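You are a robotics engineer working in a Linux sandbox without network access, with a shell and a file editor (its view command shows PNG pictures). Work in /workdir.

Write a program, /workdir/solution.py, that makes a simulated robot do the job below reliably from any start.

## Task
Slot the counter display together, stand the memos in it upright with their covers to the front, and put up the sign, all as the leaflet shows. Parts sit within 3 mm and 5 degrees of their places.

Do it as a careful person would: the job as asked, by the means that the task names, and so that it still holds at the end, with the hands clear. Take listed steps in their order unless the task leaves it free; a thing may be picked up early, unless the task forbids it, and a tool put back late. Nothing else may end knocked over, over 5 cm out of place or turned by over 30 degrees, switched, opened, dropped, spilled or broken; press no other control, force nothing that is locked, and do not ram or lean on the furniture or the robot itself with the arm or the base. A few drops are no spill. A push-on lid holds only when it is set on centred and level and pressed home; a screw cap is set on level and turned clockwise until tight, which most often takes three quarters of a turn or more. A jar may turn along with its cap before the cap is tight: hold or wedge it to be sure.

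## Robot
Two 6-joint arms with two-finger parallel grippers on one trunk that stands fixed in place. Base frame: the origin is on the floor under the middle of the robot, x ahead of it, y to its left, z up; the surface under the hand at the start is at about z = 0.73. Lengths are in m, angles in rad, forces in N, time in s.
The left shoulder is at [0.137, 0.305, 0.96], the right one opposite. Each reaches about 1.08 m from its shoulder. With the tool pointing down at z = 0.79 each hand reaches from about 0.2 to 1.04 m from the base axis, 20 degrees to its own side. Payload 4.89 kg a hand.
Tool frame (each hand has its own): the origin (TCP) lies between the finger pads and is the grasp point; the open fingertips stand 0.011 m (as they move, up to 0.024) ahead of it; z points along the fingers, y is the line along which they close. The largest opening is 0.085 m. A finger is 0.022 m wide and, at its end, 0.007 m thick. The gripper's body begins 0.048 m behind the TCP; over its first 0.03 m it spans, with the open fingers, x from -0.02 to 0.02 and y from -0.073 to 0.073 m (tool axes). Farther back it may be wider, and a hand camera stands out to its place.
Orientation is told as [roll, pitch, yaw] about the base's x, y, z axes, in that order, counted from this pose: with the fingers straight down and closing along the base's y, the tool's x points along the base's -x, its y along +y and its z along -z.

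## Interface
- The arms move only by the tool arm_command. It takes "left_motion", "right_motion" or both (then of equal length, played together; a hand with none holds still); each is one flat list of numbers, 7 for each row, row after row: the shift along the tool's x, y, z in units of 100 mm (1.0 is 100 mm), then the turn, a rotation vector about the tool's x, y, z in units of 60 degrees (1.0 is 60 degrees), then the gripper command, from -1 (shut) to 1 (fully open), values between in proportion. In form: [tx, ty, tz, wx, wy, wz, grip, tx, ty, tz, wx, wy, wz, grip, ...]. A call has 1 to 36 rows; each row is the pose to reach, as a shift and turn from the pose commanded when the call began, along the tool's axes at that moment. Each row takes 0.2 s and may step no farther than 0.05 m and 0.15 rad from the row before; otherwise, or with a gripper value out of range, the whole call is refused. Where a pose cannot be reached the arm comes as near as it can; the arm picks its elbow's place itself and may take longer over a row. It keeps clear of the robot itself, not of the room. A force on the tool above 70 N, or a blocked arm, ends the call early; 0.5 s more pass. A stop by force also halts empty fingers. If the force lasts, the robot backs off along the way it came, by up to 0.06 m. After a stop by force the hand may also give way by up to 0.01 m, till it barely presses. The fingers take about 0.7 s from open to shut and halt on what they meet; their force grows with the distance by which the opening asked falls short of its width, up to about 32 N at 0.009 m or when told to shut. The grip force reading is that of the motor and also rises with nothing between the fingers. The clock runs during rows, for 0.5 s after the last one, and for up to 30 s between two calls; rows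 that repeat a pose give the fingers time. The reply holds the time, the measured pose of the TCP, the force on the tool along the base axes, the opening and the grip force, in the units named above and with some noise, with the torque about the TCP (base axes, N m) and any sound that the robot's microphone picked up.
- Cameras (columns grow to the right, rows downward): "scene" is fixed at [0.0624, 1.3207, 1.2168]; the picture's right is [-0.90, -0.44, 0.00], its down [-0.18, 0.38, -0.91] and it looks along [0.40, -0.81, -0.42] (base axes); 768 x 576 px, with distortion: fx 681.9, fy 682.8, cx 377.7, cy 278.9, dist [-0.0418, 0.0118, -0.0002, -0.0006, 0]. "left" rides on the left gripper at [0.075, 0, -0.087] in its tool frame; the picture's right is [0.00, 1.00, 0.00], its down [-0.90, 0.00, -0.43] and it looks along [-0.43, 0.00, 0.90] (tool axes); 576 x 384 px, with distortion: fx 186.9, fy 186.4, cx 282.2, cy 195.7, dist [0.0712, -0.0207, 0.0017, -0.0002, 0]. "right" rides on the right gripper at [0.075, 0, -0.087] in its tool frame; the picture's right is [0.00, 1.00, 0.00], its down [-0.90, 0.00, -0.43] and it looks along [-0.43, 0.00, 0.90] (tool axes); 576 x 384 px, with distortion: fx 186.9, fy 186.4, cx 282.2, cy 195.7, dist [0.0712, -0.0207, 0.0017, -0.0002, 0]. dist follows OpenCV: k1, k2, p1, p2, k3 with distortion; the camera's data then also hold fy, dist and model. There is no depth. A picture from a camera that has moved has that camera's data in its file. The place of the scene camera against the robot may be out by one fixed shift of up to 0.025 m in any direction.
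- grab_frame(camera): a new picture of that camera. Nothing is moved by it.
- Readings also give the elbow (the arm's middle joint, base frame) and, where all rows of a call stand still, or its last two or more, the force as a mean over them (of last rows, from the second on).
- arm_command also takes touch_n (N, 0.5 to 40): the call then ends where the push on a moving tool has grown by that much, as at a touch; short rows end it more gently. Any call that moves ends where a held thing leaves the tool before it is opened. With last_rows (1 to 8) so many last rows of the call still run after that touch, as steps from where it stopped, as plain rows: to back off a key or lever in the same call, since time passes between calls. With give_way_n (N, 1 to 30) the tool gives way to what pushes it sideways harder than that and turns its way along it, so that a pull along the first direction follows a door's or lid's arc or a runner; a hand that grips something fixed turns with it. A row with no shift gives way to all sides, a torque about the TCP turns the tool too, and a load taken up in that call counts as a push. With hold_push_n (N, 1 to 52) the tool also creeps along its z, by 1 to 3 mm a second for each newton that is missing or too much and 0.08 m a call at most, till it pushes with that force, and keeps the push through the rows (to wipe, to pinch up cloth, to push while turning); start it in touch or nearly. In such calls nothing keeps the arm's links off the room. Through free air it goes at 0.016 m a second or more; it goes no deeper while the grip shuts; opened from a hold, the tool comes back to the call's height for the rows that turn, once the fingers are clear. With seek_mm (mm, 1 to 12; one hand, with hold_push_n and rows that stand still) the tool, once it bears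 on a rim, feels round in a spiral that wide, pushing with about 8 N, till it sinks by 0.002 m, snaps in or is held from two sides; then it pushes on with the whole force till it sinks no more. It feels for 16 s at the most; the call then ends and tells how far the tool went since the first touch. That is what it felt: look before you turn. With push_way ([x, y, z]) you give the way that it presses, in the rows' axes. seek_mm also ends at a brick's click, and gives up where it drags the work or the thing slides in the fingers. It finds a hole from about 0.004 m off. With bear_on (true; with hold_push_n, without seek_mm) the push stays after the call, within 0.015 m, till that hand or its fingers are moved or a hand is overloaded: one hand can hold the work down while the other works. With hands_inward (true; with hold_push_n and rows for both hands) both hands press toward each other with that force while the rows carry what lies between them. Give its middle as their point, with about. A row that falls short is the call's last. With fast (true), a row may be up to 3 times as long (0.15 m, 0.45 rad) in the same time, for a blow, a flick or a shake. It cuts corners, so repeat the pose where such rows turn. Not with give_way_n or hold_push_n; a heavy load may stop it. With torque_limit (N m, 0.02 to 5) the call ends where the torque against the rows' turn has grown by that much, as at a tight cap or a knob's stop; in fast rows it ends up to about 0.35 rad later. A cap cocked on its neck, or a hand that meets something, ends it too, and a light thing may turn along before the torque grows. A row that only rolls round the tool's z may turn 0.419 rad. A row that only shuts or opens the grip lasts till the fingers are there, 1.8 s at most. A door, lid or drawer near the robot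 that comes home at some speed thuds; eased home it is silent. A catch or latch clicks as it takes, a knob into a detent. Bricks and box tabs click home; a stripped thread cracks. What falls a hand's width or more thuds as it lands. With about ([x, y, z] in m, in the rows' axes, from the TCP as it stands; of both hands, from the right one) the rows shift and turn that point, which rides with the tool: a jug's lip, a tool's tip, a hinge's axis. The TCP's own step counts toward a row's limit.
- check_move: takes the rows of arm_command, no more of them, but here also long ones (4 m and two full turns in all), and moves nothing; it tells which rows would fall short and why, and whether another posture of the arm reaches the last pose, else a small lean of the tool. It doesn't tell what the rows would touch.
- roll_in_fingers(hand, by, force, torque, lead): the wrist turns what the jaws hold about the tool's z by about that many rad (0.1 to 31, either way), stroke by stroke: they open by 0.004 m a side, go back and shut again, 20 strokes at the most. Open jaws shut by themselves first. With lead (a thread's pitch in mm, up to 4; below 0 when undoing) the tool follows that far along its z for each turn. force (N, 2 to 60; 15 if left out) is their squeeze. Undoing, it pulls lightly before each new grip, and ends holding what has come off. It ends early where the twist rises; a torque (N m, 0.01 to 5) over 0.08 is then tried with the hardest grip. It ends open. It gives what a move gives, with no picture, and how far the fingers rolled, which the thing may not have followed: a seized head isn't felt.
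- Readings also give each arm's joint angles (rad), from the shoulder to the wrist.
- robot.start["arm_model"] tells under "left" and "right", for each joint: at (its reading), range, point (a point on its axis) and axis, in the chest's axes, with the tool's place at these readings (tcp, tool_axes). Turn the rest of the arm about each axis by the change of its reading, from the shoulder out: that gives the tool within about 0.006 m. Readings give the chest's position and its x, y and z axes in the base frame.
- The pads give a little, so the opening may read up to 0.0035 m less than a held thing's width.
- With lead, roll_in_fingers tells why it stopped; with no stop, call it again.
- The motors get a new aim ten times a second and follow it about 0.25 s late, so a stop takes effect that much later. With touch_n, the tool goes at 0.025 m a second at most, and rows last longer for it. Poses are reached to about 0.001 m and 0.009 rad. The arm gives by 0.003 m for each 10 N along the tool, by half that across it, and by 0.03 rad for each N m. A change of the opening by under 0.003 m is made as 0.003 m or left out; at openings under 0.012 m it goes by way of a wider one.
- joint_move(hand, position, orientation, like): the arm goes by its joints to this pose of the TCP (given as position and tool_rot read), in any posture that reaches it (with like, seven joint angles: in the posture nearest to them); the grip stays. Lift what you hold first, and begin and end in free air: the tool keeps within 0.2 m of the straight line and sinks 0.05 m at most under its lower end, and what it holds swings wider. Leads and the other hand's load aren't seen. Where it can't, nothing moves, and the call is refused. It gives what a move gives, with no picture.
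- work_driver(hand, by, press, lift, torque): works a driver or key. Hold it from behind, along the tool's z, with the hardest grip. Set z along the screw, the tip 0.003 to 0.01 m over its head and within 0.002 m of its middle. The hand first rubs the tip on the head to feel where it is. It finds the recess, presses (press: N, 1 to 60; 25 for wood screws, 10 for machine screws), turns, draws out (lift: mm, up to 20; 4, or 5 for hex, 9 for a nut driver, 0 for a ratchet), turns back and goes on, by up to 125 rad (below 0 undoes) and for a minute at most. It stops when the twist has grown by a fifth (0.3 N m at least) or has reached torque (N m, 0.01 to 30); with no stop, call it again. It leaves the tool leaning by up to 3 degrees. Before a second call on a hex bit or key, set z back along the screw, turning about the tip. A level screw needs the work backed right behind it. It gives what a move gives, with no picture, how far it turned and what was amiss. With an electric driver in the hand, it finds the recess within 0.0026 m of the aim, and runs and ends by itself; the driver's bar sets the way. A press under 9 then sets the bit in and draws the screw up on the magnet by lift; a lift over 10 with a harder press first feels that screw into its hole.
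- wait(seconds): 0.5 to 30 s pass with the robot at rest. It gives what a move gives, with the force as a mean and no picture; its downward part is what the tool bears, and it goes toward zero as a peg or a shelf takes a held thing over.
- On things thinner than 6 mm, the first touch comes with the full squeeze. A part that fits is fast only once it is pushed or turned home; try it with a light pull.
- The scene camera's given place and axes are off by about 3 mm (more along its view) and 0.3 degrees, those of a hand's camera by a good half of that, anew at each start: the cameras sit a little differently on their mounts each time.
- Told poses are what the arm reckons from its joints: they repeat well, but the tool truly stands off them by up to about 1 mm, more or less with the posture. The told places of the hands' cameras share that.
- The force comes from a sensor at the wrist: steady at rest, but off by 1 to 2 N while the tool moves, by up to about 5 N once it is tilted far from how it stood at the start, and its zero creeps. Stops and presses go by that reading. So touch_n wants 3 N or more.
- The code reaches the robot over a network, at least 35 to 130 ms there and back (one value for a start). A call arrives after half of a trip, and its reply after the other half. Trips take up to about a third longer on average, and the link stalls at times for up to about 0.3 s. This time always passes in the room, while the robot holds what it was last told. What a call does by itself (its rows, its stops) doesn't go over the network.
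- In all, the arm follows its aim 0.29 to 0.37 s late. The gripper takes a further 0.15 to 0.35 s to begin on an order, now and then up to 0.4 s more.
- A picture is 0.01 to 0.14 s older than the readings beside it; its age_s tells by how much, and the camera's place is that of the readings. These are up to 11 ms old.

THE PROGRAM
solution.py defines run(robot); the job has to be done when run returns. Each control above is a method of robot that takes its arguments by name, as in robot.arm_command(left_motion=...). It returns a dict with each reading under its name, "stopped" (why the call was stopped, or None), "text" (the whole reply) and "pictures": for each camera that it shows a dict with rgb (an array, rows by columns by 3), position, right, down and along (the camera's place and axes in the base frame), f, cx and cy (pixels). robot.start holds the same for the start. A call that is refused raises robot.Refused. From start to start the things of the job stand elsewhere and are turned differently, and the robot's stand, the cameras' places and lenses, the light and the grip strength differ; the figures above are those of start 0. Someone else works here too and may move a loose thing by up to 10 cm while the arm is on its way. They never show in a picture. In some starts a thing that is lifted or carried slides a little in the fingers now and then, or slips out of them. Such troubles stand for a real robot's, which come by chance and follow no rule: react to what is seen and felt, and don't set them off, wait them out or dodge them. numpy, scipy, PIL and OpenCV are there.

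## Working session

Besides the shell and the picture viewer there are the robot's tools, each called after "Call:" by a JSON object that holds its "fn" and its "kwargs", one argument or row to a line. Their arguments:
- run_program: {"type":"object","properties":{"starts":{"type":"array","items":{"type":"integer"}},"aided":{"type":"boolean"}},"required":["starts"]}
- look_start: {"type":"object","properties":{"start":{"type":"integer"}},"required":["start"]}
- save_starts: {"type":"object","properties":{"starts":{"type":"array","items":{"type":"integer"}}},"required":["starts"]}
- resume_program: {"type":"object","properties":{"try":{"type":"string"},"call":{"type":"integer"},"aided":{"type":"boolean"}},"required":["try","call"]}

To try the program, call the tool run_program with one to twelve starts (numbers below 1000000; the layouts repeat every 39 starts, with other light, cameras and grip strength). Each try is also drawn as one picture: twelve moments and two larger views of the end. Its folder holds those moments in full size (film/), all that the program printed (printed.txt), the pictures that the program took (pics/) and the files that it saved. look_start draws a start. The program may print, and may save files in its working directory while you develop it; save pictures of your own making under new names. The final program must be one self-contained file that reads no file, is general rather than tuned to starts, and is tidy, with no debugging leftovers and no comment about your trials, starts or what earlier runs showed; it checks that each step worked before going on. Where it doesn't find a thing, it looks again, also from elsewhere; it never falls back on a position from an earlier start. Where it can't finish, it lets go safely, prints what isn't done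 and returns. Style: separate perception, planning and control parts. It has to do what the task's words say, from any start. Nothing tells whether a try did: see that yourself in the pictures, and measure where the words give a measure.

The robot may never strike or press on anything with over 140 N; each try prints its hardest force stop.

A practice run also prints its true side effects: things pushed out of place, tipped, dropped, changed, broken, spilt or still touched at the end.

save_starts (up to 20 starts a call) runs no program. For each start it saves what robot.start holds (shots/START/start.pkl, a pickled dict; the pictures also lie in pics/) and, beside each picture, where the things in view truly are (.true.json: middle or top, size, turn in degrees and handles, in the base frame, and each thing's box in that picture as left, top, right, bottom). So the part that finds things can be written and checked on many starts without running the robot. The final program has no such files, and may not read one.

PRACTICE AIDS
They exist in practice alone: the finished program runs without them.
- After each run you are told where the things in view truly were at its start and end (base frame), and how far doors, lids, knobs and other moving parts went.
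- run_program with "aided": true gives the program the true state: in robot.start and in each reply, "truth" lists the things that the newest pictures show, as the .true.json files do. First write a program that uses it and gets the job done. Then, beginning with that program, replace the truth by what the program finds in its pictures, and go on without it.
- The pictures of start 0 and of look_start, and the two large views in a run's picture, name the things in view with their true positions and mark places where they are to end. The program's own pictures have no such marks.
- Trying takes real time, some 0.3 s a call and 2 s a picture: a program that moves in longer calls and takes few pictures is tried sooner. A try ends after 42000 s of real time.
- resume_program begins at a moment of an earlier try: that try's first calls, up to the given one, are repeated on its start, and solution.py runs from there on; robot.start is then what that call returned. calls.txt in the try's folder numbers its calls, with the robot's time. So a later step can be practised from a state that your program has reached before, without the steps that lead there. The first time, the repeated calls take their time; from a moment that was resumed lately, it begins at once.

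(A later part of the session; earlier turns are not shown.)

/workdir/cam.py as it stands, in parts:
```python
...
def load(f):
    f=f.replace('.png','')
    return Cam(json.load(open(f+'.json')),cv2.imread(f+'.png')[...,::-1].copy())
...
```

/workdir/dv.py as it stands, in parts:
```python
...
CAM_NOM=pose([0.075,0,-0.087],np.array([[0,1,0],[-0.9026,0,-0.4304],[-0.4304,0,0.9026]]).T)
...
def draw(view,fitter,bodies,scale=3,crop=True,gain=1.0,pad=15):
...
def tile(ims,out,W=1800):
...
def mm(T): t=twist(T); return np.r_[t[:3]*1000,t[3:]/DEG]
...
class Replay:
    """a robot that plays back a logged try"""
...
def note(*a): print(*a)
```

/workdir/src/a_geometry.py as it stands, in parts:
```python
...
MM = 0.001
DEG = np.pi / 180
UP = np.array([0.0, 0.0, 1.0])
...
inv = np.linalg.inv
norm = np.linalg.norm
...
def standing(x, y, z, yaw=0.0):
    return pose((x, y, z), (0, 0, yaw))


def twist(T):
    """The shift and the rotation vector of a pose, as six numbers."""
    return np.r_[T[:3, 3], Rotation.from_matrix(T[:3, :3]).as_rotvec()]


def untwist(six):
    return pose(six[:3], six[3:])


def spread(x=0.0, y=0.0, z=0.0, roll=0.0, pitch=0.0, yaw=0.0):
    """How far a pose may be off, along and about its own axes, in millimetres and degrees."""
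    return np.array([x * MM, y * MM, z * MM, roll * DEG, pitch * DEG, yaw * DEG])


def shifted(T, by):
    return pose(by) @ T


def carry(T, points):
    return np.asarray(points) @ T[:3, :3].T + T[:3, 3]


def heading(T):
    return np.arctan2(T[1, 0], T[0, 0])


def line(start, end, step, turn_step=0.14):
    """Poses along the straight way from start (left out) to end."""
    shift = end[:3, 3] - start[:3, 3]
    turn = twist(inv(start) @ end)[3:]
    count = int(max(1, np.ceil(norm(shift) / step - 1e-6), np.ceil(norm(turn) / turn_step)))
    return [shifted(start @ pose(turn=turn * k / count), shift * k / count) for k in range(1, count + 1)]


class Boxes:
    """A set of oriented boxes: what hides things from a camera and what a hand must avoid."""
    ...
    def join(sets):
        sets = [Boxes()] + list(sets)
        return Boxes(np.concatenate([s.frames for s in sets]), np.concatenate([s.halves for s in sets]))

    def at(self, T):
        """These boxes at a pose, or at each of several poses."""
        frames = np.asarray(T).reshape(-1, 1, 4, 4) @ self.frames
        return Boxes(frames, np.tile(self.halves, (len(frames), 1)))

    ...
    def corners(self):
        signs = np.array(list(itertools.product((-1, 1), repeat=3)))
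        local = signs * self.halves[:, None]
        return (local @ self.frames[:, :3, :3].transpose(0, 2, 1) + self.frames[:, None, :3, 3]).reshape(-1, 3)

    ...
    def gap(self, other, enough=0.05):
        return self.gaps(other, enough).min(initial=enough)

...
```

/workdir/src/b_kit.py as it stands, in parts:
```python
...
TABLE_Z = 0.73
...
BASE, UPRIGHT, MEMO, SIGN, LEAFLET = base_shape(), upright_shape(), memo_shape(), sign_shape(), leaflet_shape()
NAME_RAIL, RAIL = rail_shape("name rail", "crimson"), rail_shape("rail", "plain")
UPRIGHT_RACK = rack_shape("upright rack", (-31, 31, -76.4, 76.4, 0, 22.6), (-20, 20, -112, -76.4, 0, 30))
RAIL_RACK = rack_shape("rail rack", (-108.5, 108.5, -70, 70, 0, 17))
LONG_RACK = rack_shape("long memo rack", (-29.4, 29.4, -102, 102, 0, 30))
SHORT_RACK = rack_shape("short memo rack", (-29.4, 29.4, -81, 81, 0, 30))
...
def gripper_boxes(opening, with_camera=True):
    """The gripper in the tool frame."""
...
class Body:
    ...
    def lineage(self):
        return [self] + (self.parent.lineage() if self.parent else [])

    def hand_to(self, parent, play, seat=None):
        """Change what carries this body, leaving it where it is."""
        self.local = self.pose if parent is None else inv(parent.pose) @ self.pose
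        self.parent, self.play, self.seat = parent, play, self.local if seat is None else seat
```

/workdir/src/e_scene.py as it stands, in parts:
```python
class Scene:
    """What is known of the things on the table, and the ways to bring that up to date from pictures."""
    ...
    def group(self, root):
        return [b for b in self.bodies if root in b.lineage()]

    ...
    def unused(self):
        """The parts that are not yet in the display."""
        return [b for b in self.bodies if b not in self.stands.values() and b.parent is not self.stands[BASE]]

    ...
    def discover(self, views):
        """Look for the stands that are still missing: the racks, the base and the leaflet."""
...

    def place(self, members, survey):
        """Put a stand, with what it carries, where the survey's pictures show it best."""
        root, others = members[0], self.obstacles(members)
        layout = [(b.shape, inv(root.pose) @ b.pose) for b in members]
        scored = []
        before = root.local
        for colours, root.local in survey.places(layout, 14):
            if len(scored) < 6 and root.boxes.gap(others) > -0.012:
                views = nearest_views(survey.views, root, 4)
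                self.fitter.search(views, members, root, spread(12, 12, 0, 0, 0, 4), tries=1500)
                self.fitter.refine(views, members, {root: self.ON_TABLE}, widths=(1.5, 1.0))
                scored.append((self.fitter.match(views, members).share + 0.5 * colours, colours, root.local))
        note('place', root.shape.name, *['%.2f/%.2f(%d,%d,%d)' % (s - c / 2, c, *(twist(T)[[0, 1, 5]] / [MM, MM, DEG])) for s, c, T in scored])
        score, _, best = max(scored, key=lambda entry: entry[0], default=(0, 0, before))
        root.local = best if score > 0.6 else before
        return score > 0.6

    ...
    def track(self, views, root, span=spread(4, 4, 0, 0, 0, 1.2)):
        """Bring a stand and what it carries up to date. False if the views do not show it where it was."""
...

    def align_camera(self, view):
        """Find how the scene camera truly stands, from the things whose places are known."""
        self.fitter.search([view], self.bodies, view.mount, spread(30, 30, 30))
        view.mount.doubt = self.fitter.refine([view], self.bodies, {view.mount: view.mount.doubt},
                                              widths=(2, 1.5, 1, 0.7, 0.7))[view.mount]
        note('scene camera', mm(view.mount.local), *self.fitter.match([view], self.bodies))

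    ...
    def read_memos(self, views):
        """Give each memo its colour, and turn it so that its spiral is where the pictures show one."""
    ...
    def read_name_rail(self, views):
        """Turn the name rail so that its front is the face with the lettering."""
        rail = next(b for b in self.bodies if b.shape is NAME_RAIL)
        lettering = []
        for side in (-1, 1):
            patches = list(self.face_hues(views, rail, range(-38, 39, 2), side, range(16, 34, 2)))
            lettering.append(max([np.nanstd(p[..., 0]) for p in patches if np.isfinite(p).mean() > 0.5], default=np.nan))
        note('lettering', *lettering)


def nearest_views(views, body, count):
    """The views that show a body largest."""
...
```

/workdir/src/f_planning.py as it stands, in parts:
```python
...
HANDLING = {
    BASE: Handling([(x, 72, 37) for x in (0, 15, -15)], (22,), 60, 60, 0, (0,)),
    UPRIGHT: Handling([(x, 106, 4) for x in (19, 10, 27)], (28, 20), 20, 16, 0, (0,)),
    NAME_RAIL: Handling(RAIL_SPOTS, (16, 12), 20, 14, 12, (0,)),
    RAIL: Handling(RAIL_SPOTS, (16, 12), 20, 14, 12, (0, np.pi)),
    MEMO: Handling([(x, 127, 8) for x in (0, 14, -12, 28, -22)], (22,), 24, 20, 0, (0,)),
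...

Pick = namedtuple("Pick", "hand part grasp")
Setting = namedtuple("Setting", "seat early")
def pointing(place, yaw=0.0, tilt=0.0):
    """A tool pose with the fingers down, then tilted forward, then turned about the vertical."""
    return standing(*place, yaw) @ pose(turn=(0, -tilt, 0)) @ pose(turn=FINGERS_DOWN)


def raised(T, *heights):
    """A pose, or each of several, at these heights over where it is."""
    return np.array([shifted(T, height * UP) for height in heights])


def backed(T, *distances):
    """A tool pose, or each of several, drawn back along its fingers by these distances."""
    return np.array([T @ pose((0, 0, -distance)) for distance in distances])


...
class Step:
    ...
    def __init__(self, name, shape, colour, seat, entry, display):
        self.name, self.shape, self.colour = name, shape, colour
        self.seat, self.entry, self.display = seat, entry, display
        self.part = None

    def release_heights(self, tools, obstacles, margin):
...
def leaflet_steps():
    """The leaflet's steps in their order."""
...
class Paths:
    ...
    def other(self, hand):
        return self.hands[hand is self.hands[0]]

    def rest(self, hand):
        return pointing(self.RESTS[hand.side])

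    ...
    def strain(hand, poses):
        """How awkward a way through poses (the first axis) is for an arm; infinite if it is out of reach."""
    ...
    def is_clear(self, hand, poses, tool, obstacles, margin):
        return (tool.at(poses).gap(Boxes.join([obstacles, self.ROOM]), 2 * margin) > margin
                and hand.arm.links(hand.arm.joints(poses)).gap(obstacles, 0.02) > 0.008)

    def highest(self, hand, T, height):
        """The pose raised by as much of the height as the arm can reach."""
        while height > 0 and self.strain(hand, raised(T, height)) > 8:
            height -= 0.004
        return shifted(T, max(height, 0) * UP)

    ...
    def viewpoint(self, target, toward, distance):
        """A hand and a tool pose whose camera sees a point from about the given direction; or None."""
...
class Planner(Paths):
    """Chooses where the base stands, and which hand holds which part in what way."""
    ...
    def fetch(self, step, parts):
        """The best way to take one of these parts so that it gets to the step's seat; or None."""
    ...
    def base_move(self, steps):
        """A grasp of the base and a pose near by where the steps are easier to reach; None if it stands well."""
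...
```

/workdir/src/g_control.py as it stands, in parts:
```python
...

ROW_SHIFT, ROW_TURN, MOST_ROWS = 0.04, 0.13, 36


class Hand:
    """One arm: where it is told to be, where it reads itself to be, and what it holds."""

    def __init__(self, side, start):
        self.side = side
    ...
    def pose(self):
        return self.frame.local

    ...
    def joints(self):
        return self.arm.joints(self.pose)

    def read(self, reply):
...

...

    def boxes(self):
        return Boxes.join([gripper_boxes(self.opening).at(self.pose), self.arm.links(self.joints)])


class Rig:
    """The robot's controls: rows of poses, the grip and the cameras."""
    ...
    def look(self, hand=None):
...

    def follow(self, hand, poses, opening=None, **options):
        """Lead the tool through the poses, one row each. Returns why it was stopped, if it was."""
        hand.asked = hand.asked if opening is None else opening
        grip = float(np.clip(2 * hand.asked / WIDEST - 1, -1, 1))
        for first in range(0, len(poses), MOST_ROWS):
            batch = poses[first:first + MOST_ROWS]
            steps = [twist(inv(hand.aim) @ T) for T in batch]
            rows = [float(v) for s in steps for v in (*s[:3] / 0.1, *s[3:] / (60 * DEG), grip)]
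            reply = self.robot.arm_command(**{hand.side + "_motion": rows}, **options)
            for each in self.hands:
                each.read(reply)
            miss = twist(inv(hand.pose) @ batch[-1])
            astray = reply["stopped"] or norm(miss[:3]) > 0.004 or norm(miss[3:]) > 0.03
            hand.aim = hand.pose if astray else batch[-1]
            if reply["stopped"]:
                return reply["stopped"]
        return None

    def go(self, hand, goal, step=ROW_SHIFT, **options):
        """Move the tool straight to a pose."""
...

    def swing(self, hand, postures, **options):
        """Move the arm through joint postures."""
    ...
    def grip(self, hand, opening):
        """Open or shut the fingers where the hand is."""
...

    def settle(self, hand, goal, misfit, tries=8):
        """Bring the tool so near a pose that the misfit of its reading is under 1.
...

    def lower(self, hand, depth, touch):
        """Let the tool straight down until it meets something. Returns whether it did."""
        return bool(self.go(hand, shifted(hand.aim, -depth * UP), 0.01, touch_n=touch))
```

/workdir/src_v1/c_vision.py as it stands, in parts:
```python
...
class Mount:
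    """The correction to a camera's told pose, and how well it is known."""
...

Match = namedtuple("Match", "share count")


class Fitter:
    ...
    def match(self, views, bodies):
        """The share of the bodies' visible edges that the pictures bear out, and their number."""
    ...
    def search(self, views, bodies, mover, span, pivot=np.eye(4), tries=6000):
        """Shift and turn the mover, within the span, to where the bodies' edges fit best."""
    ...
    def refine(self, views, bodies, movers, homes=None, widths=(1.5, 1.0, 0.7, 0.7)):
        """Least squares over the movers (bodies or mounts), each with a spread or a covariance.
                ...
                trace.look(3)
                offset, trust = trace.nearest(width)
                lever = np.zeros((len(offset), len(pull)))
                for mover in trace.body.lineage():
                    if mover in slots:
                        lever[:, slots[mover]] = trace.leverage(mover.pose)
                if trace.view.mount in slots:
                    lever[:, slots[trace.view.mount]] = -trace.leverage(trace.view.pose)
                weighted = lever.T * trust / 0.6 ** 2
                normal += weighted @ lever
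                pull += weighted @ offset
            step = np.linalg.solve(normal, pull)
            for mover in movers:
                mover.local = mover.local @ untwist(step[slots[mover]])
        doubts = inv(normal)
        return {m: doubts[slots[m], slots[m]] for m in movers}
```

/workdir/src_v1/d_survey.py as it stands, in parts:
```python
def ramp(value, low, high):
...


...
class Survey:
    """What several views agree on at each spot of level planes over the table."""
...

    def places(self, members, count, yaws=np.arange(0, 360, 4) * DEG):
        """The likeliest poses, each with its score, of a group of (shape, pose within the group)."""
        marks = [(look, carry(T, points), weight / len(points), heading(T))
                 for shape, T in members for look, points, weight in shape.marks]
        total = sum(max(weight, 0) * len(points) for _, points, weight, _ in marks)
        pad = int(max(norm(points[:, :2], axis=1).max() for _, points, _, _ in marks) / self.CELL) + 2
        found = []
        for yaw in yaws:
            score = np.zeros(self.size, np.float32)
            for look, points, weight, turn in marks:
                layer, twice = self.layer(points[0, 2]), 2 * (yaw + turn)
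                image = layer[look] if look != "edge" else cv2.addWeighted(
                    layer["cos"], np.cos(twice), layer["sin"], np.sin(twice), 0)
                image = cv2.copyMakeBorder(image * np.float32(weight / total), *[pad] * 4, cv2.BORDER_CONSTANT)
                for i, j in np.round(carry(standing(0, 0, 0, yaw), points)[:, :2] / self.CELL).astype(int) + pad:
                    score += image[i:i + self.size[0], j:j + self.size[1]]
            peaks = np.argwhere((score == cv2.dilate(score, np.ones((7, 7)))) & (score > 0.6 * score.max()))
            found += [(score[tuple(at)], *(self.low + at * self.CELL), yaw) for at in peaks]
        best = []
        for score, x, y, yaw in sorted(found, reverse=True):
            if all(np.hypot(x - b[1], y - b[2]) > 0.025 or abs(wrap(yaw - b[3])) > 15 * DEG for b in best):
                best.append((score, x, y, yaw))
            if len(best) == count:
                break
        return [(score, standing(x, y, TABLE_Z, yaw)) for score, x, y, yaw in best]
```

```bash
cd /workdir && python3 - <<'E'
p='src/c_vision.py'; s=open(p).read()
s=s.replace('''                weighted = lever.T * trust / 0.6 ** 2
''','''                weight, swell = trust / 0.6 ** 2, trace.swell()
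                weighted = lever.T * weight
                weighted -= np.outer(weighted @ swell, weight * swell) / (weight @ swell ** 2 + 1)
''')
s=s.replace('''

Match = namedtuple''','''
    def swell(self):
        """Pixels along each normal by which a part may look thicker than it is. The fit allows for that."""
        return 0.3 * MM * (self.gain @ self.body.pose[:3, 1]) * np.sign(self.edges[:, 0, 1])


Match = namedtuple''')
open(p,'w').write(s)
p='src/e_scene.py'; s=open(p).read()
s=s.replace('''    def place(self, members, survey):''','''    def find_again(self, views, root):
        """Look for a stand round the place where it was last seen."""
        middle, yaws = root.pose[:2, 3], heading(root.pose) + np.arange(-60, 61, 3) * DEG
        return self.place(self.group(root), Survey(views, middle - 0.34, middle + 0.34), yaws)

    def place(self, members, survey, yaws=np.arange(0, 360, 4) * DEG):''')
s=s.replace("survey.places(layout, 14)","survey.places(layout, 14, yaws)")
s=s.replace('''    def align_camera(self, view):''','''    def locate(self, views, part, span, pivot=np.eye(4)):
        """Find a part within a span of where it is thought to be. It is moved far only if that fits better."""
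        start, found = part.local, []
        for searching in (False, True):
            part.local = start
            if searching:
                self.fitter.search(views, [part], part, span, pivot)
            self.fitter.refine(views, [part], {part: part.play})
            found.append((self.fitter.match(views, [part]).share - 0.06 * searching, part.local))
        note('locate', part.shape.name, *[x for s, T in found for x in (s, mm(inv(start) @ T))], [self.fitter.match([v], [part]).count for v in views])
        share, part.local = max(found, key=lambda entry: entry[0])
        return share

    def out_of_place(self, view):
        """The stands that the scene camera should show well, but does not show where they were."""
        matches = {root: self.fitter.match([view], self.group(root)) for root in self.stands.values()}
        note('stands', *[x for m in matches.values() for x in m])
        return [root for root, match in matches.items() if match.count > 60 and match.share < 0.3]

    def align_camera(self, view):''')
s=s.replace('''        note('lettering', *lettering)
''','''        note('lettering', *lettering)
        if lettering[1] > max(0.15, 2 * np.nan_to_num(lettering[0])):
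            rail.seat = rail.local = rail.seat @ standing(0, 0, 0, np.pi)
''')
open(p,'w').write(s)
p='src/d_survey.py'; s=open(p).read()
s=s.replace("def places(self, members, count, yaws=np.arange(0, 360, 4) * DEG):","def places(self, members, count, yaws):")
open(p,'w').write(s)
p='src/g_control.py'; s=open(p).read()
s=s[:s.index('    def lower(self, hand, depth, touch):')]+'''    def lower(self, hand, depth, touch, aside=np.zeros(3)):
        """Let the tool straight down, slowly at both ends, until it meets something. Returns whether it did.

        Aside is a shift that is made on the way.
        """
        depths = [0.0]
        while depths[-1] < depth - 1e-6:
            depths.append(min(depth, depths[-1] + (0.005 if 0.006 < depths[-1] < depth - 0.022 else 0.002)))
        poses = [shifted(hand.aim, aside * ramp(d, 0.2 * depth, 0.6 * depth) - d * UP) for d in depths[1:]]
        return bool(self.follow(hand, poses, touch_n=touch))


'''
s=s.replace('''            if reply["stopped"]:
                return reply["stopped"]''','''            if hand.load and hand.opening < THINNEST:
                raise Trouble(f"the {hand.load.shape.name} has left the fingers")
            if reply["stopped"]:
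                note('stopped', reply["stopped"], hand.force)
                return reply["stopped"]''')
s=s.replace('''ROW_SHIFT, ROW_TURN, MOST_ROWS = 0.04, 0.13, 36
''','''ROW_SHIFT, ROW_TURN, MOST_ROWS = 0.04, 0.13, 36
THINNEST = 0.0008


class Trouble(Exception):
    """A move or a check did not go as planned."""
''')
s=s.replace('''    def boxes(self):
        return Boxes.join([gripper''','''    def pick(self):
        """How the hand holds its load."""
        return Pick(self, self.load, inv(self.load.local))

    def boxes(self):
        return Boxes.join([gripper''')
open(p,'w').write(s)
E
cat > src/h_job.py <<'E'
class Lookout:
    """Moves the arms about the room, and keeps the scene up to date with their cameras."""

    SCANS = ((("right", 0.42, -0.28, 5), ("right", 0.62, -0.14, 15), ("right", 0.42, 0.06, 5),
              ("left", 0.36, 0.58, 5), ("left", 0.54, 0.60, 0), ("left", 0.64, 0.20, 20), ("left", 0.45, 0.28, 0)),
             (("left", 0.56, 0.42, 10), ("left", 0.42, 0.72, 0), ("left", 0.70, 0.26, 10), ("left", 0.32, 0.40, 15),
              ("right", 0.56, 0.04, 10), ("right", 0.62, -0.32, 0)))
    HIGH = 1.16

    def __init__(self, robot):
        self.rig, self.scene = Rig(robot), Scene()
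        self.planner = Planner(self.scene, self.rig.hands)

    def move(self, hand, goal):
        route = self.planner.route(hand, goal)
        if route is None:
            raise Trouble("there is no free way for the arm")
        hand.resting = False
        if self.rig.swing(hand, route):
            raise Trouble("the arm was stopped on its way")

    def park(self, hand):
        if not hand.resting:
            self.move(hand, self.planner.rest(hand))
            hand.resting = True

    def travel(self, hand, goal):
        """Take a hand to a pose, with the other one out of the way unless it holds something."""
        if not self.rig.other(hand).load:
            self.park(self.rig.other(hand))
        self.move(hand, goal)

    def look_from(self, target, toward, distance=0.3):
        found = self.planner.viewpoint(target, toward, distance)
        if found is None:
            return []
        self.travel(*found)
        return [self.rig.look(found[0])]

    def look_round(self, root, height=0.06):
        """Close views of a stand from its front and from its back."""
        return [view for toward in ((0.15, -0.6, 1), (-0.15, 0.6, 1))
                for view in self.look_from(carry(root.pose, (0, 0, height)), root.pose[:3, :3] @ toward)]

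    def scan(self):
        """Find the stands from high above. Returns the views."""
        rig, hands = self.rig, {hand.side: hand for hand in self.rig.hands}
        views = [rig.view(hand, rig.robot.start["pictures"][hand.side]) for hand in rig.hands]
        for hand in rig.hands:
            rig.go(hand, shifted(hand.aim, (self.HIGH - hand.aim[2, 3]) * UP))
        for hand in rig.hands[::-1]:
            rig.swing(hand, [hand.arm.joints(self.planner.rest(hand))])
        for scan in self.SCANS:
            for side, x, y, tilt in scan:
                self.travel(hands[side], pointing((x, y, self.HIGH), tilt=tilt * DEG))
                views.append(rig.look(hands[side]))
            if self.scene.discover(views):
                return views
        raise Trouble("not found: " + ", ".join(s.name for s in Scene.STANDS if s not in self.scene.stands))

    def survey(self):
        """Find everything, and take a close look at the parts."""
        scene, close = self.scene, []
        scene.fit(self.scan(), scene.bodies)
        for shape in (SHORT_RACK, LONG_RACK, UPRIGHT_RACK, BASE, RAIL_RACK):
            root = scene.stands[shape]
            views = self.look_round(root)
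            if not scene.track(views, root, spread(15, 5, 0, 0, 0, 2)):
                self.relocate(root)
                views = self.look_round(root)
            close += views
        scene.read_memos(close)
        scene.read_name_rail(close)
        scene.fit(close, scene.bodies)
        for b in scene.stands.values(): note(b.shape.name, mm(b.local), *scene.fitter.match(close, [b]))
        scene.align_camera(self.rig.look())

    def relocate(self, root):
        """Find a stand that is no longer where it was, looking from one place after another."""
        views = [self.rig.look()]
        for k, toward in enumerate(((-0.3, 0.4, 1), (-0.3, -0.4, 1), (0.1, 0, 1), (-0.8, 0, 1))):
            views += self.look_from(root.pose[:3, 3] + 0.05 * UP, toward, 0.42)
            if k and self.scene.find_again(views, root):
                self.scene.track(views, root)
                return
        raise Trouble(f"the {root.shape.name} is not to be found")

    def confirm(self, views, root):
        """Bring a stand up to date. If it has been moved, find it and have the step planned anew."""
        if not self.scene.track(views, root):
            self.relocate(root)
            raise Trouble(f"the {root.shape.name} was not where it had been")

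    def watch(self):
        """A picture from the scene camera. If it shows that a stand has been moved, find that."""
        view = self.rig.look()
        for root in self.scene.out_of_place(view):
            before = root.pose
            self.relocate(root)
            raise Trouble(f"the {root.shape.name} was not where it had been")
        return view


class Job(Lookout):
    """Works through the leaflet's steps: look, plan, move, check."""

    TRIES = 6
    HELD_PLAY = spread(1, 0.15, 1, 0.2, 0.7, 0.2)
    IN_PLANE = np.array([1, 0, 1, 0, 1, 0])
    NUDGES = ((0, 0), (0, 1), (0, -1), (-1, 0), (0, 0), (1, 0), (-1, 1), (-1, -1), (0, 0), (1, 1), (1, -1), (0, 2),
              (0, 0), (0, -2), (-2, 0), (2, 0))

    def __init__(self, robot):
        super().__init__(robot)
        self.steps = leaflet_steps()

    def holder(self):
        return next((hand for hand in self.rig.hands if hand.load), None)

    def close_on(self, pick, goal):
        """Bring the open fingers from near by over a part, and shut them on it."""
        rig, hand, part = self.rig, pick.hand, pick.part
        if rig.go(hand, goal, 0.01, touch_n=5):
            raise Trouble("the fingers met something")
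        rig.settle(hand, goal, lambda tool: norm(twist(inv(goal) @ tool) / spread(3, 0.6, 3, 0.6, 1, 0.6)))
        rig.grip(hand, 0)
        note('gripped', hand.opening * 1000, hand.force, mm(inv(goal) @ hand.pose))
        if hand.opening < THINNEST:
            raise Trouble("the fingers shut on nothing")
        held = inv(pick.grasp) @ untwist(twist(pick.grasp @ inv(hand.pose) @ part.pose) * self.IN_PLANE)
        part.hand_to(hand.frame, self.HELD_PLAY)
        part.local = part.seat = held
        hand.load = part

    def approach(self, pick):
        """Bring a hand over the part that it is to take, and look. Returns the last view."""
        hand, part = pick.hand, pick.part
        root = part.lineage()[-1]
        hand.asked = HANDLING[part.shape].approach * MM
        self.travel(hand, self.planner.highest(hand, part.pose @ pick.grasp, 0.09))
        self.confirm([self.rig.look(hand)], root)
        if self.rig.go(hand, shifted(part.pose @ pick.grasp, Planner.LIFT * UP), 0.02, touch_n=5):
            raise Trouble("the hand met something")
        view = self.rig.look(hand)
        self.confirm([view], root)
        return view

    def take(self, pick, step, attempt):
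        """Take a part out of its rack, or out of the display where it sits badly."""
        rig, scene, hand, part = self.rig, self.scene, pick.hand, pick.part
        before = self.approach(pick)
        stand, seat, play = part.parent, part.seat, part.play
        others = [b for b in scene.group(stand) if b is not part]
        shown = scene.fitter.match([before], others)
        lean = twist(inv(seat) @ part.local)
        note('lean', lean / ([MM] * 3 + [DEG] * 3))
        goal = stand.pose @ seat @ untwist(lean * self.IN_PLANE) @ pick.grasp
        self.close_on(pick, goal)
        if part.shape is SIGN:
            # Leaning outward, the post wedges in its hole and lifts the light rack.
            rig.go(hand, part.pose @ pose((0, 0, 0.01), (0, (-1.5 - attempt % 2) * DEG - lean[4], 0))
                   @ pose((0, 0, -0.01)) @ inv(part.local))
        rig.go(hand, shifted(hand.aim, (step.entry + 0.006 if stand.shape is BASE else Planner.LIFT) * UP), 0.008)
        still = scene.fitter.match([rig.look(hand)], others)
        note('lifted', hand.force, *shown, *still)
        if still.share < 0.4 * shown.share and stand.shape is not BASE:
            rig.go(hand, goal, 0.005, touch_n=6)
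            self.let_go(hand, stand, seat, play)
            raise Trouble(f"the {stand.shape.name} came along")

    def let_go(self, hand, stand, seat, play):
        """Leave the held part in a seat of a stand, and draw the hand up."""
        part, hand.load = hand.load, None
        part.parent, part.local, part.seat, part.play = stand, seat, seat, play
        self.rig.grip(hand, HANDLING[part.shape].release * MM)
        self.rig.go(hand, self.planner.highest(hand, hand.aim, 0.04), 0.012)

    def find_load(self, views, hand):
        """Find how the part now sits in the fingers, where it may have slid."""
        part = hand.load
        self.scene.locate(views, part, spread(8, 0, 14, 0, 6, 0), pose(inv(part.local)[:3, 3]))
        part.seat = part.local

    def hand_over(self, giver, step):
        """Pass the part to the other hand, which can bring it to its seat."""
        meeting = self.planner.meeting(giver.pick(), step)
        if meeting is None:
            raise Trouble("neither hand can bring the part to its seat")
        rig, (held_out, pick), part = self.rig, meeting, giver.load
        note('handover', mm(held_out), mm(pick.grasp))
        self.travel(giver, held_out)
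        pick.hand.asked = HANDLING[part.shape].approach * MM
        self.travel(pick.hand, backed(part.pose @ pick.grasp, 0.05)[0])
        views = [rig.look(pick.hand), rig.look()]
        part.play = spread(1, 1, 1, 0.3, 0.7, 0.3)
        self.find_load(views, giver)
        rig.go(pick.hand, backed(part.pose @ pick.grasp, 0.035)[0])
        self.close_on(pick, part.pose @ pick.grasp)
        giver.load = None
        rig.grip(giver, HANDLING[part.shape].approach * MM)
        rig.go(giver, backed(giver.aim, 0.05)[0], 0.015)

    def aim(self, hand, step):
        """Bring the part to just over its seat, looking at both on the way. Returns its setting."""
        rig, scene, part, base = self.rig, self.scene, hand.load, self.scene.stands[BASE]
        for near in (False, True):
            setting = self.planner.setting(hand.pick(), step)
            if setting is None:
                raise Trouble("the part cannot be brought to its seat as it is held")
            home = base.pose @ setting.seat @ inv(part.local)
            if near:
                rig.go(hand, shifted(home, (step.entry + 0.006) * UP), 0.015, touch_n=5)
            else:
                top = max(b.boxes.corners()[:, 2].max() for b in scene.group(base))
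                self.travel(hand, self.planner.highest(hand, home, top + 0.025 - (base.pose @ step.seat)[2, 3]))
            views = [rig.look(hand), self.watch()]
            self.confirm(views, base)
            self.find_load(views, hand)
            doubts = scene.fit(views, scene.group(base) + [part])
            note('held', mm(inv(part.seat) @ part.local), np.sqrt(np.diag(doubts[part])) / ([MM] * 3 + [DEG] * 3))
        return self.planner.setting(hand.pick(), step) or setting

    def insert(self, hand, step, setting, attempt):
        """Lower the part into its seat, feeling for the way in. Returns whether it went home."""
        rig, part, fit = self.rig, hand.load, FITS[step.shape]
        seat = self.scene.stands[BASE].pose @ setting.seat
        slack, back = np.array(fit.slack) * MM, seat[:3, 0] * fit.lead * MM
        foot = part.shape.boxes.corners() * (1, 0, 0)

        def height():
            return (inv(seat) @ part.pose)[2, 3]

        for nudge in self.NUDGES[4 * (attempt % 4):][:4]:
            aimed = shifted(seat @ pose((*(2 * slack * nudge), 0)), -back / 3)

            def misfit(tool):
                return (abs(carry(inv(aimed) @ tool @ part.local, foot) - foot)[:, :2] / slack).max()

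            rig.go(hand, shifted(hand.aim, max(0, step.entry + 0.004 - height()) * UP), 0.01)
            rig.settle(hand, shifted(aimed @ inv(part.local), (step.entry + 0.004) * UP), misfit)
            met = rig.lower(hand, 0.012, 6)
            note('entered', nudge, met, mm(inv(seat) @ part.pose), hand.force)
            if met and height() > step.entry - 0.005:
                continue
            for _ in range(2 if fit.lead else 1):
                met = rig.lower(hand, height() - (setting.early or -0.006), fit.push, back)
                note('lowered', met, mm(inv(seat) @ part.pose), hand.force)
                if height() < setting.early + 0.003:
                    return True
                rig.go(hand, shifted(hand.aim, 0.004 * UP))
        rig.go(hand, shifted(hand.aim, max(0, step.entry + 0.008 - height()) * UP), 0.01)
        return False

    def press(self, hand, step, grasp):
        """Push a part home with the shut fingertips. Returns how far over its seat its top then is."""
        rig, part = self.rig, step.part
        seated = part.parent.pose @ part.seat
        tips, body = gripper_boxes(0), part.shape.boxes.at(seated)
        obstacles = self.planner.obstacles(hand, [part])
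        for roll in (30, -30, 0):
            tool = seated @ grasp @ pose((0, 0, -HANDLING[part.shape].overlaps[0] * MM), (0, 0, roll * DEG))
            tool = shifted(tool, -tips.at(tool).gap(body) * UP)
            way = raised(tool, 0, 0.018)
            if self.planner.strain(hand, way) < np.inf and self.planner.is_clear(hand, way, tips, obstacles, 0.001):
                break
        else:
            return 0.0
        rig.follow(hand, line(hand.aim, shifted(tool, max(0.018, hand.aim[2, 3] - tool[2, 3]) * UP), 0.01), 0)
        rig.grip(hand, 0)
        met = rig.lower(hand, hand.aim[2, 3] - tool[2, 3] + 0.007, 12)
        proud = hand.pose[2, 3] - tool[2, 3]
        note('pressed', roll, met, proud * 1000, hand.force)
        rig.go(hand, self.planner.highest(hand, tool, 0.02), 0.015)
        return proud

    def sits_well(self, views, part):
        """Whether the pictures show a part of the display in its seat."""
        share = self.scene.locate(views, part, FITS[part.shape].search)
        off = twist(inv(part.seat) @ part.local @ pose(part.shape.boxes.corners().mean(0))) - np.r_[part.shape.boxes.corners().mean(0), 0, 0, 0]
        note('sits', part.shape.name, share, off / ([MM] * 3 + [DEG] * 3))
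        return norm(off[:3]) < 0.003 and norm(off[3:]) < 3 * DEG

    def set_in(self, hand, step, attempt):
        """Put the held part in its seat, and make sure that it sits there."""
        base, part = self.scene.stands[BASE], hand.load
        setting = self.aim(hand, step)
        if not self.insert(hand, step, setting, attempt):
            raise Trouble("the part does not go in")
        grasp = hand.pick().grasp
        self.let_go(hand, base, setting.seat, FITS[part.shape].play)
        proud = self.press(hand, step, grasp) if FITS[part.shape].pressed else 0
        views = [self.rig.look(hand), self.rig.look()]
        self.scene.track(views, base)
        if not self.sits_well(views, part) or proud > 0.003:
            raise Trouble("the part does not sit in its place")

    def shift_base(self):
        """Slide the base a little where that brings its seats within easy reach."""
        base, rig = self.scene.stands[BASE], self.rig
        move = self.planner.base_move([step for step in self.steps if not step.done])
        if move is None:
            return
        (pick, goal), hand = move, move[0].hand
        note('shift', hand.side, mm(pick.grasp), mm(inv(base.pose) @ goal))
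        self.approach(pick)
        self.close_on(pick, base.pose @ pick.grasp)
        rig.go(hand, shifted(hand.aim, 0.005 * UP))
        rig.go(hand, shifted(goal @ inv(base.local), 0.005 * UP), 0.008)
        rig.go(hand, goal @ inv(base.local), 0.002)
        self.let_go(hand, None, standing(*base.pose[:2, 3], TABLE_Z, heading(base.pose)), None)
        self.confirm([rig.look(hand), rig.look()], base)

    def carry_out(self, step, attempt):
        """Go on with a step from wherever it stands."""
        if self.holder() is None:
            kind = step.shape, step.colour
            parts = [step.part] if step.part else [b for b in self.scene.unused() if (b.shape, b.colour) == kind]
            pick = self.planner.fetch(step, parts)
            if pick is None:
                raise Trouble("no hand can bring the part to its seat")
            note('==', step.name, pick.hand.side, mm(pick.grasp))
            step.part = pick.part
            self.take(pick, step, attempt)
        if self.planner.setting(self.holder().pick(), step) is None:
            self.hand_over(self.holder(), step)
        self.set_in(self.holder(), step, attempt)
        step.done = True

    def recover(self):
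        """Get the hands free of whatever they have run into."""
        for hand in self.rig.hands:
            if hand.load and hand.opening < THINNEST:
                note('DROP', hand.load.shape.name, mm(hand.pose)); self.rig.look(); self.rig.look(hand); self.rig.robot.wait(seconds=1); self.rig.look()
                raise SystemError('dropped')
            if not (hand.load or hand.resting):
                self.rig.grip(hand, max(hand.asked, 0.016))
                self.rig.go(hand, self.planner.highest(hand, hand.aim, 0.04), 0.012)

    def insist(self, name, action):
        """Try something until it works. Returns whether it did."""
        for attempt in range(self.TRIES):
            try:
                action(attempt)
                return True
            except Trouble as trouble:
                print(f"{name}: {trouble}")
                note('TROUBLE', name, trouble)
                self.recover()
        return False

    def do(self):
        self.survey()
        self.insist("base", lambda attempt: self.shift_base())
        for step in self.steps:
            if not self.insist(step.name, lambda attempt: self.carry_out(step, attempt)):
                break
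        base = self.scene.stands[BASE]
        views = self.look_round(base, 0.1) + [self.rig.look()]
        self.scene.track(views, base)
        for step in self.steps:
            if step.done: self.sits_well(views, step.part)
        for hand in self.rig.hands:
            self.park(hand)
        left = [step.name for step in self.steps if not step.done]
        print("Not done: " + ", ".join(left) if left else "The display is complete.")


def run(robot):
    Job(robot).do()
E
python3 - <<'E'
p='/workdir/src/f_planning.py'; s=open(p).read()
s=s.replace('''Pick = namedtuple(''','''# How a kind of part goes into the display: how exactly it is aimed along and through its face and how far
# it is led toward the back of its slot (mm), the push that ends its way down (N), whether it is pressed home,
# its play once it is in, and how far round its seat it is looked for.
Fit = namedtuple("Fit", "slack lead push pressed play search")
RAIL_FIT = Fit((0.7, 0.8), 0, 7, True, spread(0.4, 0.4, 0.5, 1, 0.15, 0.1), spread(0, 0, 20, 0, 5, 0))
FITS = {
    UPRIGHT: Fit((0.7, 0.4), 1.5, 9, True, spread(0.4, 0.3, 0.5, 0.5, 0.2, 0.3), spread(0, 0, 14, 0, 0, 0)),
    NAME_RAIL: RAIL_FIT,
    RAIL: RAIL_FIT,
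    MEMO: Fit((0.7, 0.8), 0, 5, False, spread(1, 2, 0.5, 2, 0.2, 1), spread(0, 4, 10, 5, 0, 0)),
    SIGN: Fit((0.5, 0.5), 0, 6, False, spread(0.4, 0.4, 1, 1, 1, 3), spread(0, 0, 20, 3, 3, 0)),
}

Pick = namedtuple(''')
s=s.replace("        self.part = None\n","        self.part, self.done = None, False\n")
open(p,'w').write(s)
E
./build.sh; cat > t7.py <<'E'
# offline: locate() on run 010 pictures is exercised through a dry replay of the first calls
from dv import *
rp=Replay('runs/011_start27')
try: Job(rp).survey()
except Exception as e: import traceback; traceback.print_exc()
E
python3 t7.py 2>&1 | tail -22 | cut -c1-200
```

```text
1839 solution.py
track upright rack 0.4605316195001425 0.47655169505247835 1728 [ 3.41  0.59 -0.52] mount [-4.22 -0.27  1.2  -0.21  0.18  0.15]
track base 0.6918842714570334 0.857436172780747 1116 [-2.82 -0.13  0.14] mount [-0.92  0.54  0.99 -0.28  0.33  0.15]
track rail rack 0.5745906379546408 0.8391196235022982 1722 [3.23 2.7  0.2 ] mount [-3.32  0.23  0.94 -0.23  0.09  0.04]
memo -65.24157569479905 0.6337903174869168 0.04861670803320996 0.09599335866021405
memo 54.642102051141265 0.838568716154955 0.04616762140839461 0.168036498226238
memo -56.74968491980091 0.45591869022765763 0.04221484808002316 0.1277006700083731
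memo -66.18908846007929 0.5820780531465598 0.06159711711216664 0.1777739336026595
memo 210.03822890100508 0.7402483986547228 0.02368197954578317 0.1787730351393998
memo 211.03540146932713 1.035826605137214 0.01657700711805133 0.11074113409693648
memo 58.56237469727257 0.9017136114409966 0.019546403566219516 0.17752611077315097
memo 56.61550354323665 0.9273894536222188 0.02856330538738747 0.1402887307372489
memo 208.35661896799277 0.7673268563555605 0.02924294575733413 0.13425264123249114
track long memo rack 0.8127297473939141 0.8477196235479718 1813 [ 3.73 -0.97 -0.53] mount [-3.02  0.77  0.44 -0.19  0.02  0.  ]
track short memo rack 0.7832550154675397 0.8439526757907466 1522 [ 1.18 -0.61  0.28] mount [-3.64 -0.33  1.02 -0.13  0.02  0.04]
lettering 0.31982285 0.070828624
rail rack [518.4  720.76 730.    -0.     0.   -17.69] 0.47256844533944525 650
long memo rack [454.95 162.25 730.    -0.    -0.    90.73] 0.5858527957443901 195
short memo rack [546.07  45.51 730.    -0.     0.    84.84] 0.7421955818941315 178
upright rack [369.48 386.62 730.     0.    -0.     1.51] 0.5225247356810424 426
base [ 549.94  420.97  730.     -0.      0.   -115.34] 0.6317609235467749 4994
leaflet [730.72 482.66 730.     0.     0.   -84.63] 0.4514777133153515 665
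scene camera [  7.52   8.34 -18.85  -0.08  -0.     0.22] 0.8087294090059695 1642
```

```bash
cd /workdir && cat > t7.py <<'E'
from dv import *
import dv
dv.note=lambda *a:None
rp=Replay(sys.argv[1]); J=Job(rp); V=[]
lk=J.rig.look
def look(h=None): v=lk(h); V.append(v); return v
J.rig.look=look
J.survey(); S=J.scene; r=S.stands[UPRIGHT_RACK]
for b in S.group(r)[1:]: print(b.shape.name,mm(inv(b.seat)@b.local))
tile([draw(v,S.fitter,S.group(r),scale=4) for v in nearest_views(V,r,3)],'v/a.jpg')
E
python3 t7.py runs/011_start27
```

```text
upright [ 0.66  0.38  0.05  0.92 -0.08  0.62]
upright [ 0.53  0.94  0.03  1.25 -0.06  0.2 ]
upright [ 1.01  1.   -0.02  1.32 -0.17  0.07]
upright [ 1.24  0.51 -0.03  1.13 -0.11  0.05]
sign [ 1.39  0.61  0.98 -1.05  0.21  2.64]
```

View /workdir/v/a.jpg

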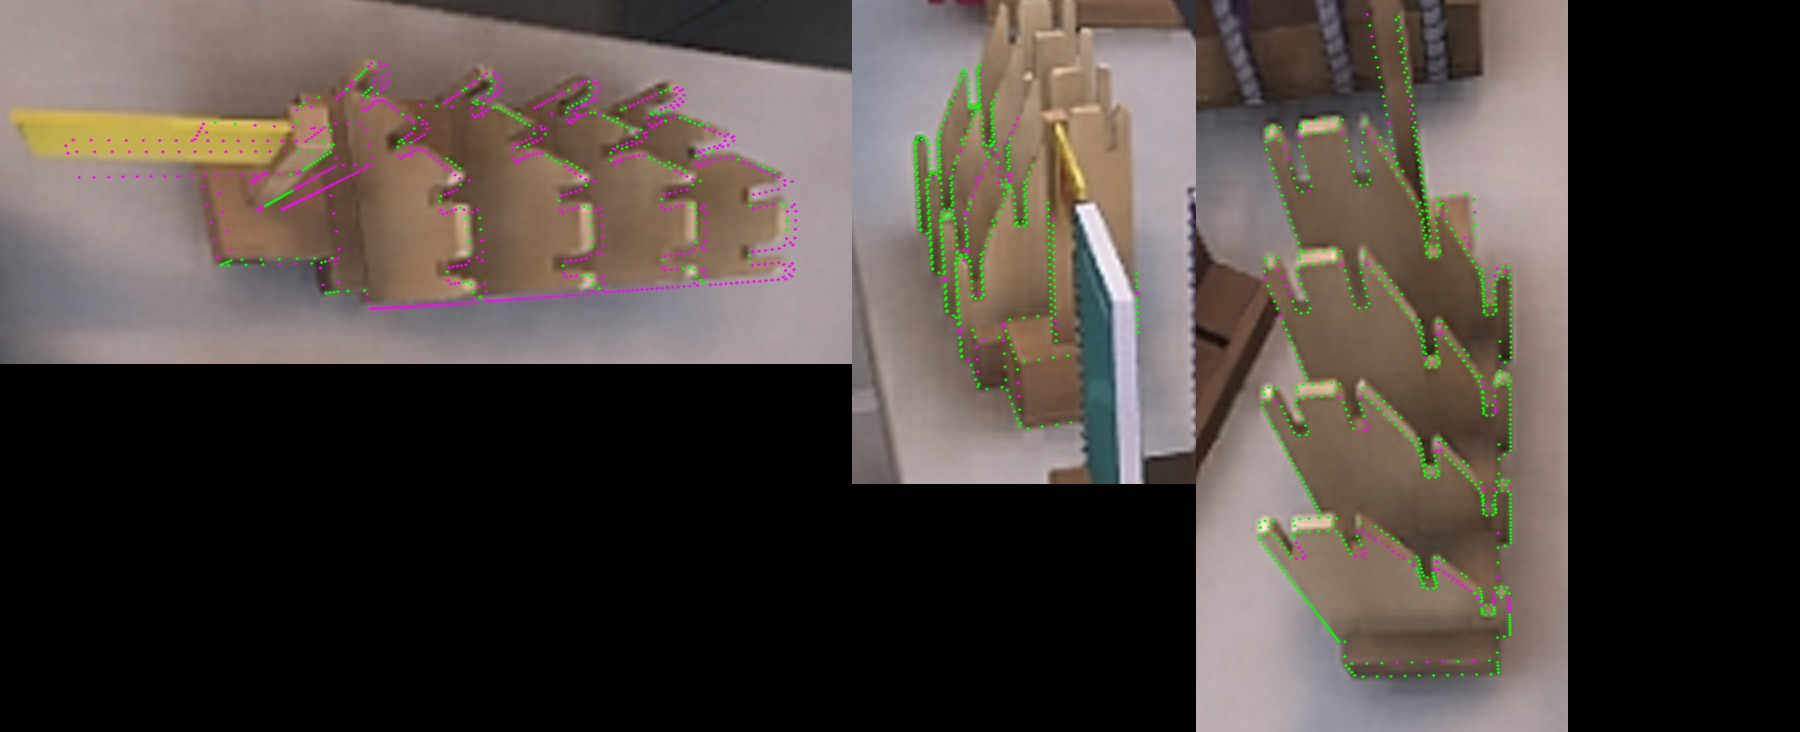

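```bash
cd /workdir && cat > t8.py <<'E'
from dv import *
for f in sys.argv[1:]:
  log=pickle.load(open(f+'/log.pkl','rb')); rig=Rig(Replay(f))
  for k,(n,kw,r) in enumerate(log[:42]):
    if 'left_position' in r:
        for h in rig.hands: h.read(r)
    if n=='grab_frame' and kw['camera']!='scene':
        h=rig.hands[kw['camera']=='right']; p=r['pictures'][kw['camera']]
        T=pose(p['position'],Rotation.from_matrix(np.array([p['right'],p['down'],p['along']]).T).as_matrix())
        print(k,kw['camera'][0],mm(inv(h.pose@CAM_NOM)@T),p.get('age_s'),len(log[k-1][1].get(h.side+'_motion',[]))//7, mm(h.pose)[:3].round())
E
python3 t8.py runs/011_start27
```

```text
6 r [ 0.55 -0.23 -0.73  0.06 -0.01 -0.07] 0.043 8 [ 420. -280. 1160.]
8 r [ 0.36 -0.3  -0.66  0.04  0.05 -0.1 ] 0.041 7 [ 620. -141. 1161.]
10 r [ 0.42 -0.57 -0.35  0.01 -0.1  -0.1 ] 0.041 8 [ 420.   59. 1161.]
13 l [-0.38  0.05 -1.01 -0.02  0.01 -0.11] 0.021 1 [ 360.  580. 1160.]
15 l [ 0.05  0.12 -0.72 -0.02 -0.01 -0.13] 0.034 6 [ 540.  600. 1160.]
17 l [-0.32  0.3  -1.25 -0.01 -0.01 -0.17] 0.053 12 [ 640.  200. 1160.]
19 l [-0.03  0.65 -1.24  0.1   0.02 -0.04] 0.023 6 [ 450.  280. 1160.]
21 l [-0.3   0.16 -0.48  0.08 -0.03 -0.09] 0.024 12 [708.  99. 935.]
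23 l [-0.1   0.48 -0.98  0.1   0.03 -0.08] 0.023 11 [ 496.   28. 1011.]
25 l [-0.16 -0.09 -0.94  0.12  0.02 -0.06] 0.021 11 [615. 226. 934.]
27 l [ 0.27  0.46 -1.15  0.07  0.03 -0.09] 0.053 11 [ 408.  132. 1010.]
29 l [ 0.07  0.01 -0.99  0.03 -0.05 -0.16] 0.022 7 [471. 281. 961.]
31 l [-0.07 -0.08 -0.89  0.03  0.01 -0.06] 0.045 15 [340. 559. 933.]
33 l [-0.11  0.26 -1.11 -0.04 -0.05 -0.15] 0.027 7 [471. 507. 984.]
35 l [ 0.89 -0.   -0.54  0.11 -0.09 -0.17] 0.041 11 [714. 436. 942.]
37 l [ 0.12  0.43 -0.85  0.14  0.08 -0.05] 0.049 9 [ 546.  663. 1007.]
39 l [ 0.3   0.29 -0.78  0.06  0.05 -0.02] 0.028 11 [523. 895. 932.]
```

```bash
cd /workdir && cat >> t7.py <<'E'
for k,v in enumerate(V):
    if v.mount is J.rig.scene_mount: continue
    print(k,mm(v.told)[:3].round(),' '.join('%.2f/%-4d'%S.fitter.match([v],S.group(r)) for r in S.stands.values()),end=' ')
    m=v.mount; v.mount=Mount(spread(3,3,3,.5,.5,.5)); v.mount.local=m.local
    S.fitter.search([v],S.bodies,v.mount,spread(5,5,5)); S.fitter.refine([v],S.bodies,{v.mount:v.mount.doubt}); print(mm(v.mount.local),'%.2f'%S.fitter.match([v],S.bodies).share, v in nearest_views(V,r,1))
E
python3 t7.py runs/011_start27 | tail -17
```

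```text
0 [ 337. -279. 1241.] 0.00/0    0.42/729  0.39/631  0.31/180  0.43/359  0.28/74   [-2.6   5.14 -1.32 -0.13  0.1   0.08] 0.60 False
1 [ 524. -140. 1226.] 0.00/0    0.33/235  0.26/454  0.00/0    0.28/172  0.21/99   [-3.35  6.11 -1.85 -0.04  0.1   0.19] 0.66 False
2 [ 337.   60. 1241.] 0.43/542  0.38/764  0.53/393  0.24/936  0.45/871  0.40/90   [-2.62  4.59 -2.31 -0.29  0.14  0.18] 0.56 False
3 [ 277.  580. 1242.] 0.55/915  0.85/604  0.85/328  0.35/1021 0.67/901  0.49/67   [ 5.29  1.37  2.29 -0.18 -0.38  0.18] 0.76 False
4 [ 465.  600. 1248.] 0.51/909  0.76/605  0.78/316  0.48/1057 0.62/901  0.43/103  [ 4.12 -0.36  1.52 -0.34 -0.29  0.09] 0.75 False
5 [ 539.  199. 1218.] 0.50/315  0.64/14   0.76/255  0.00/0    0.52/297  0.52/170  [ 1.75  2.99  0.3   0.03 -0.2   0.13] 0.75 False
6 [ 374.  280. 1248.] 0.55/801  0.82/592  0.81/450  0.47/765  0.64/926  0.44/83   [ 2.25  1.04 -0.92 -0.26 -0.23  0.21] 0.74 False
7 [ 699.   69. 1046.] 0.49/168  0.85/637  0.86/350  0.53/851  0.53/294  0.41/5    [-3.18 -0.02  0.03 -0.34  0.09  0.14] 0.69 False
8 [ 386.   23. 1047.] 0.57/24   0.84/390  0.81/362  0.00/0    0.65/501  0.57/127  [-2.48 -0.12  1.33 -0.15  0.02  0.12] 0.76 False
9 [ 605.  203. 1047.] 0.44/188  0.87/409  0.83/479  0.43/924  0.49/235  0.00/0    [-3.51  0.15  0.45 -0.29  0.17  0.16] 0.64 False
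10 [ 299.  124. 1047.] 0.61/405  0.86/407  0.78/331  0.44/650  0.60/928  0.48/135  [-3.14  0.68  0.93 -0.1   0.1   0.37] 0.68 False
11 [ 410.  234. 1047.] 0.48/661  0.77/359  0.79/33   0.27/911  0.56/836  0.51/32   [-0.39  0.93  1.73 -0.33  0.14  0.28] 0.65 True
12 [ 324.  539. 1046.] 0.84/69   0.45/98   0.00/0    0.71/812  0.88/896  0.42/63   [-2.73  2.05  0.71  0.07  0.06  0.11] 0.78 False
13 [ 392.  450. 1046.] 0.70/491  0.00/0    0.00/0    0.50/123  0.55/677  0.32/142  [-0.28  0.54  2.37 -0.12 -0.05  0.07] 0.76 False
14 [ 701.  388. 1046.] 0.49/732  0.66/27   0.00/0    0.53/281  0.55/440  0.44/66   [-0.29  3.27  1.24 -0.01 -0.02  0.17] 0.79 False
15 [ 506.  562. 1046.] 0.83/860  0.00/0    0.00/0    0.00/0    0.45/40   0.46/51   [-2.34  0.51  1.52 -0.06  0.02  0.12] 0.80 False
16 [ 526.  878. 1046.] 0.82/862  0.00/0    0.00/0    0.00/0    0.73/147  0.45/44   [-4.06 -0.16  1.15 -0.27  0.29  0.18] 0.83 False
```

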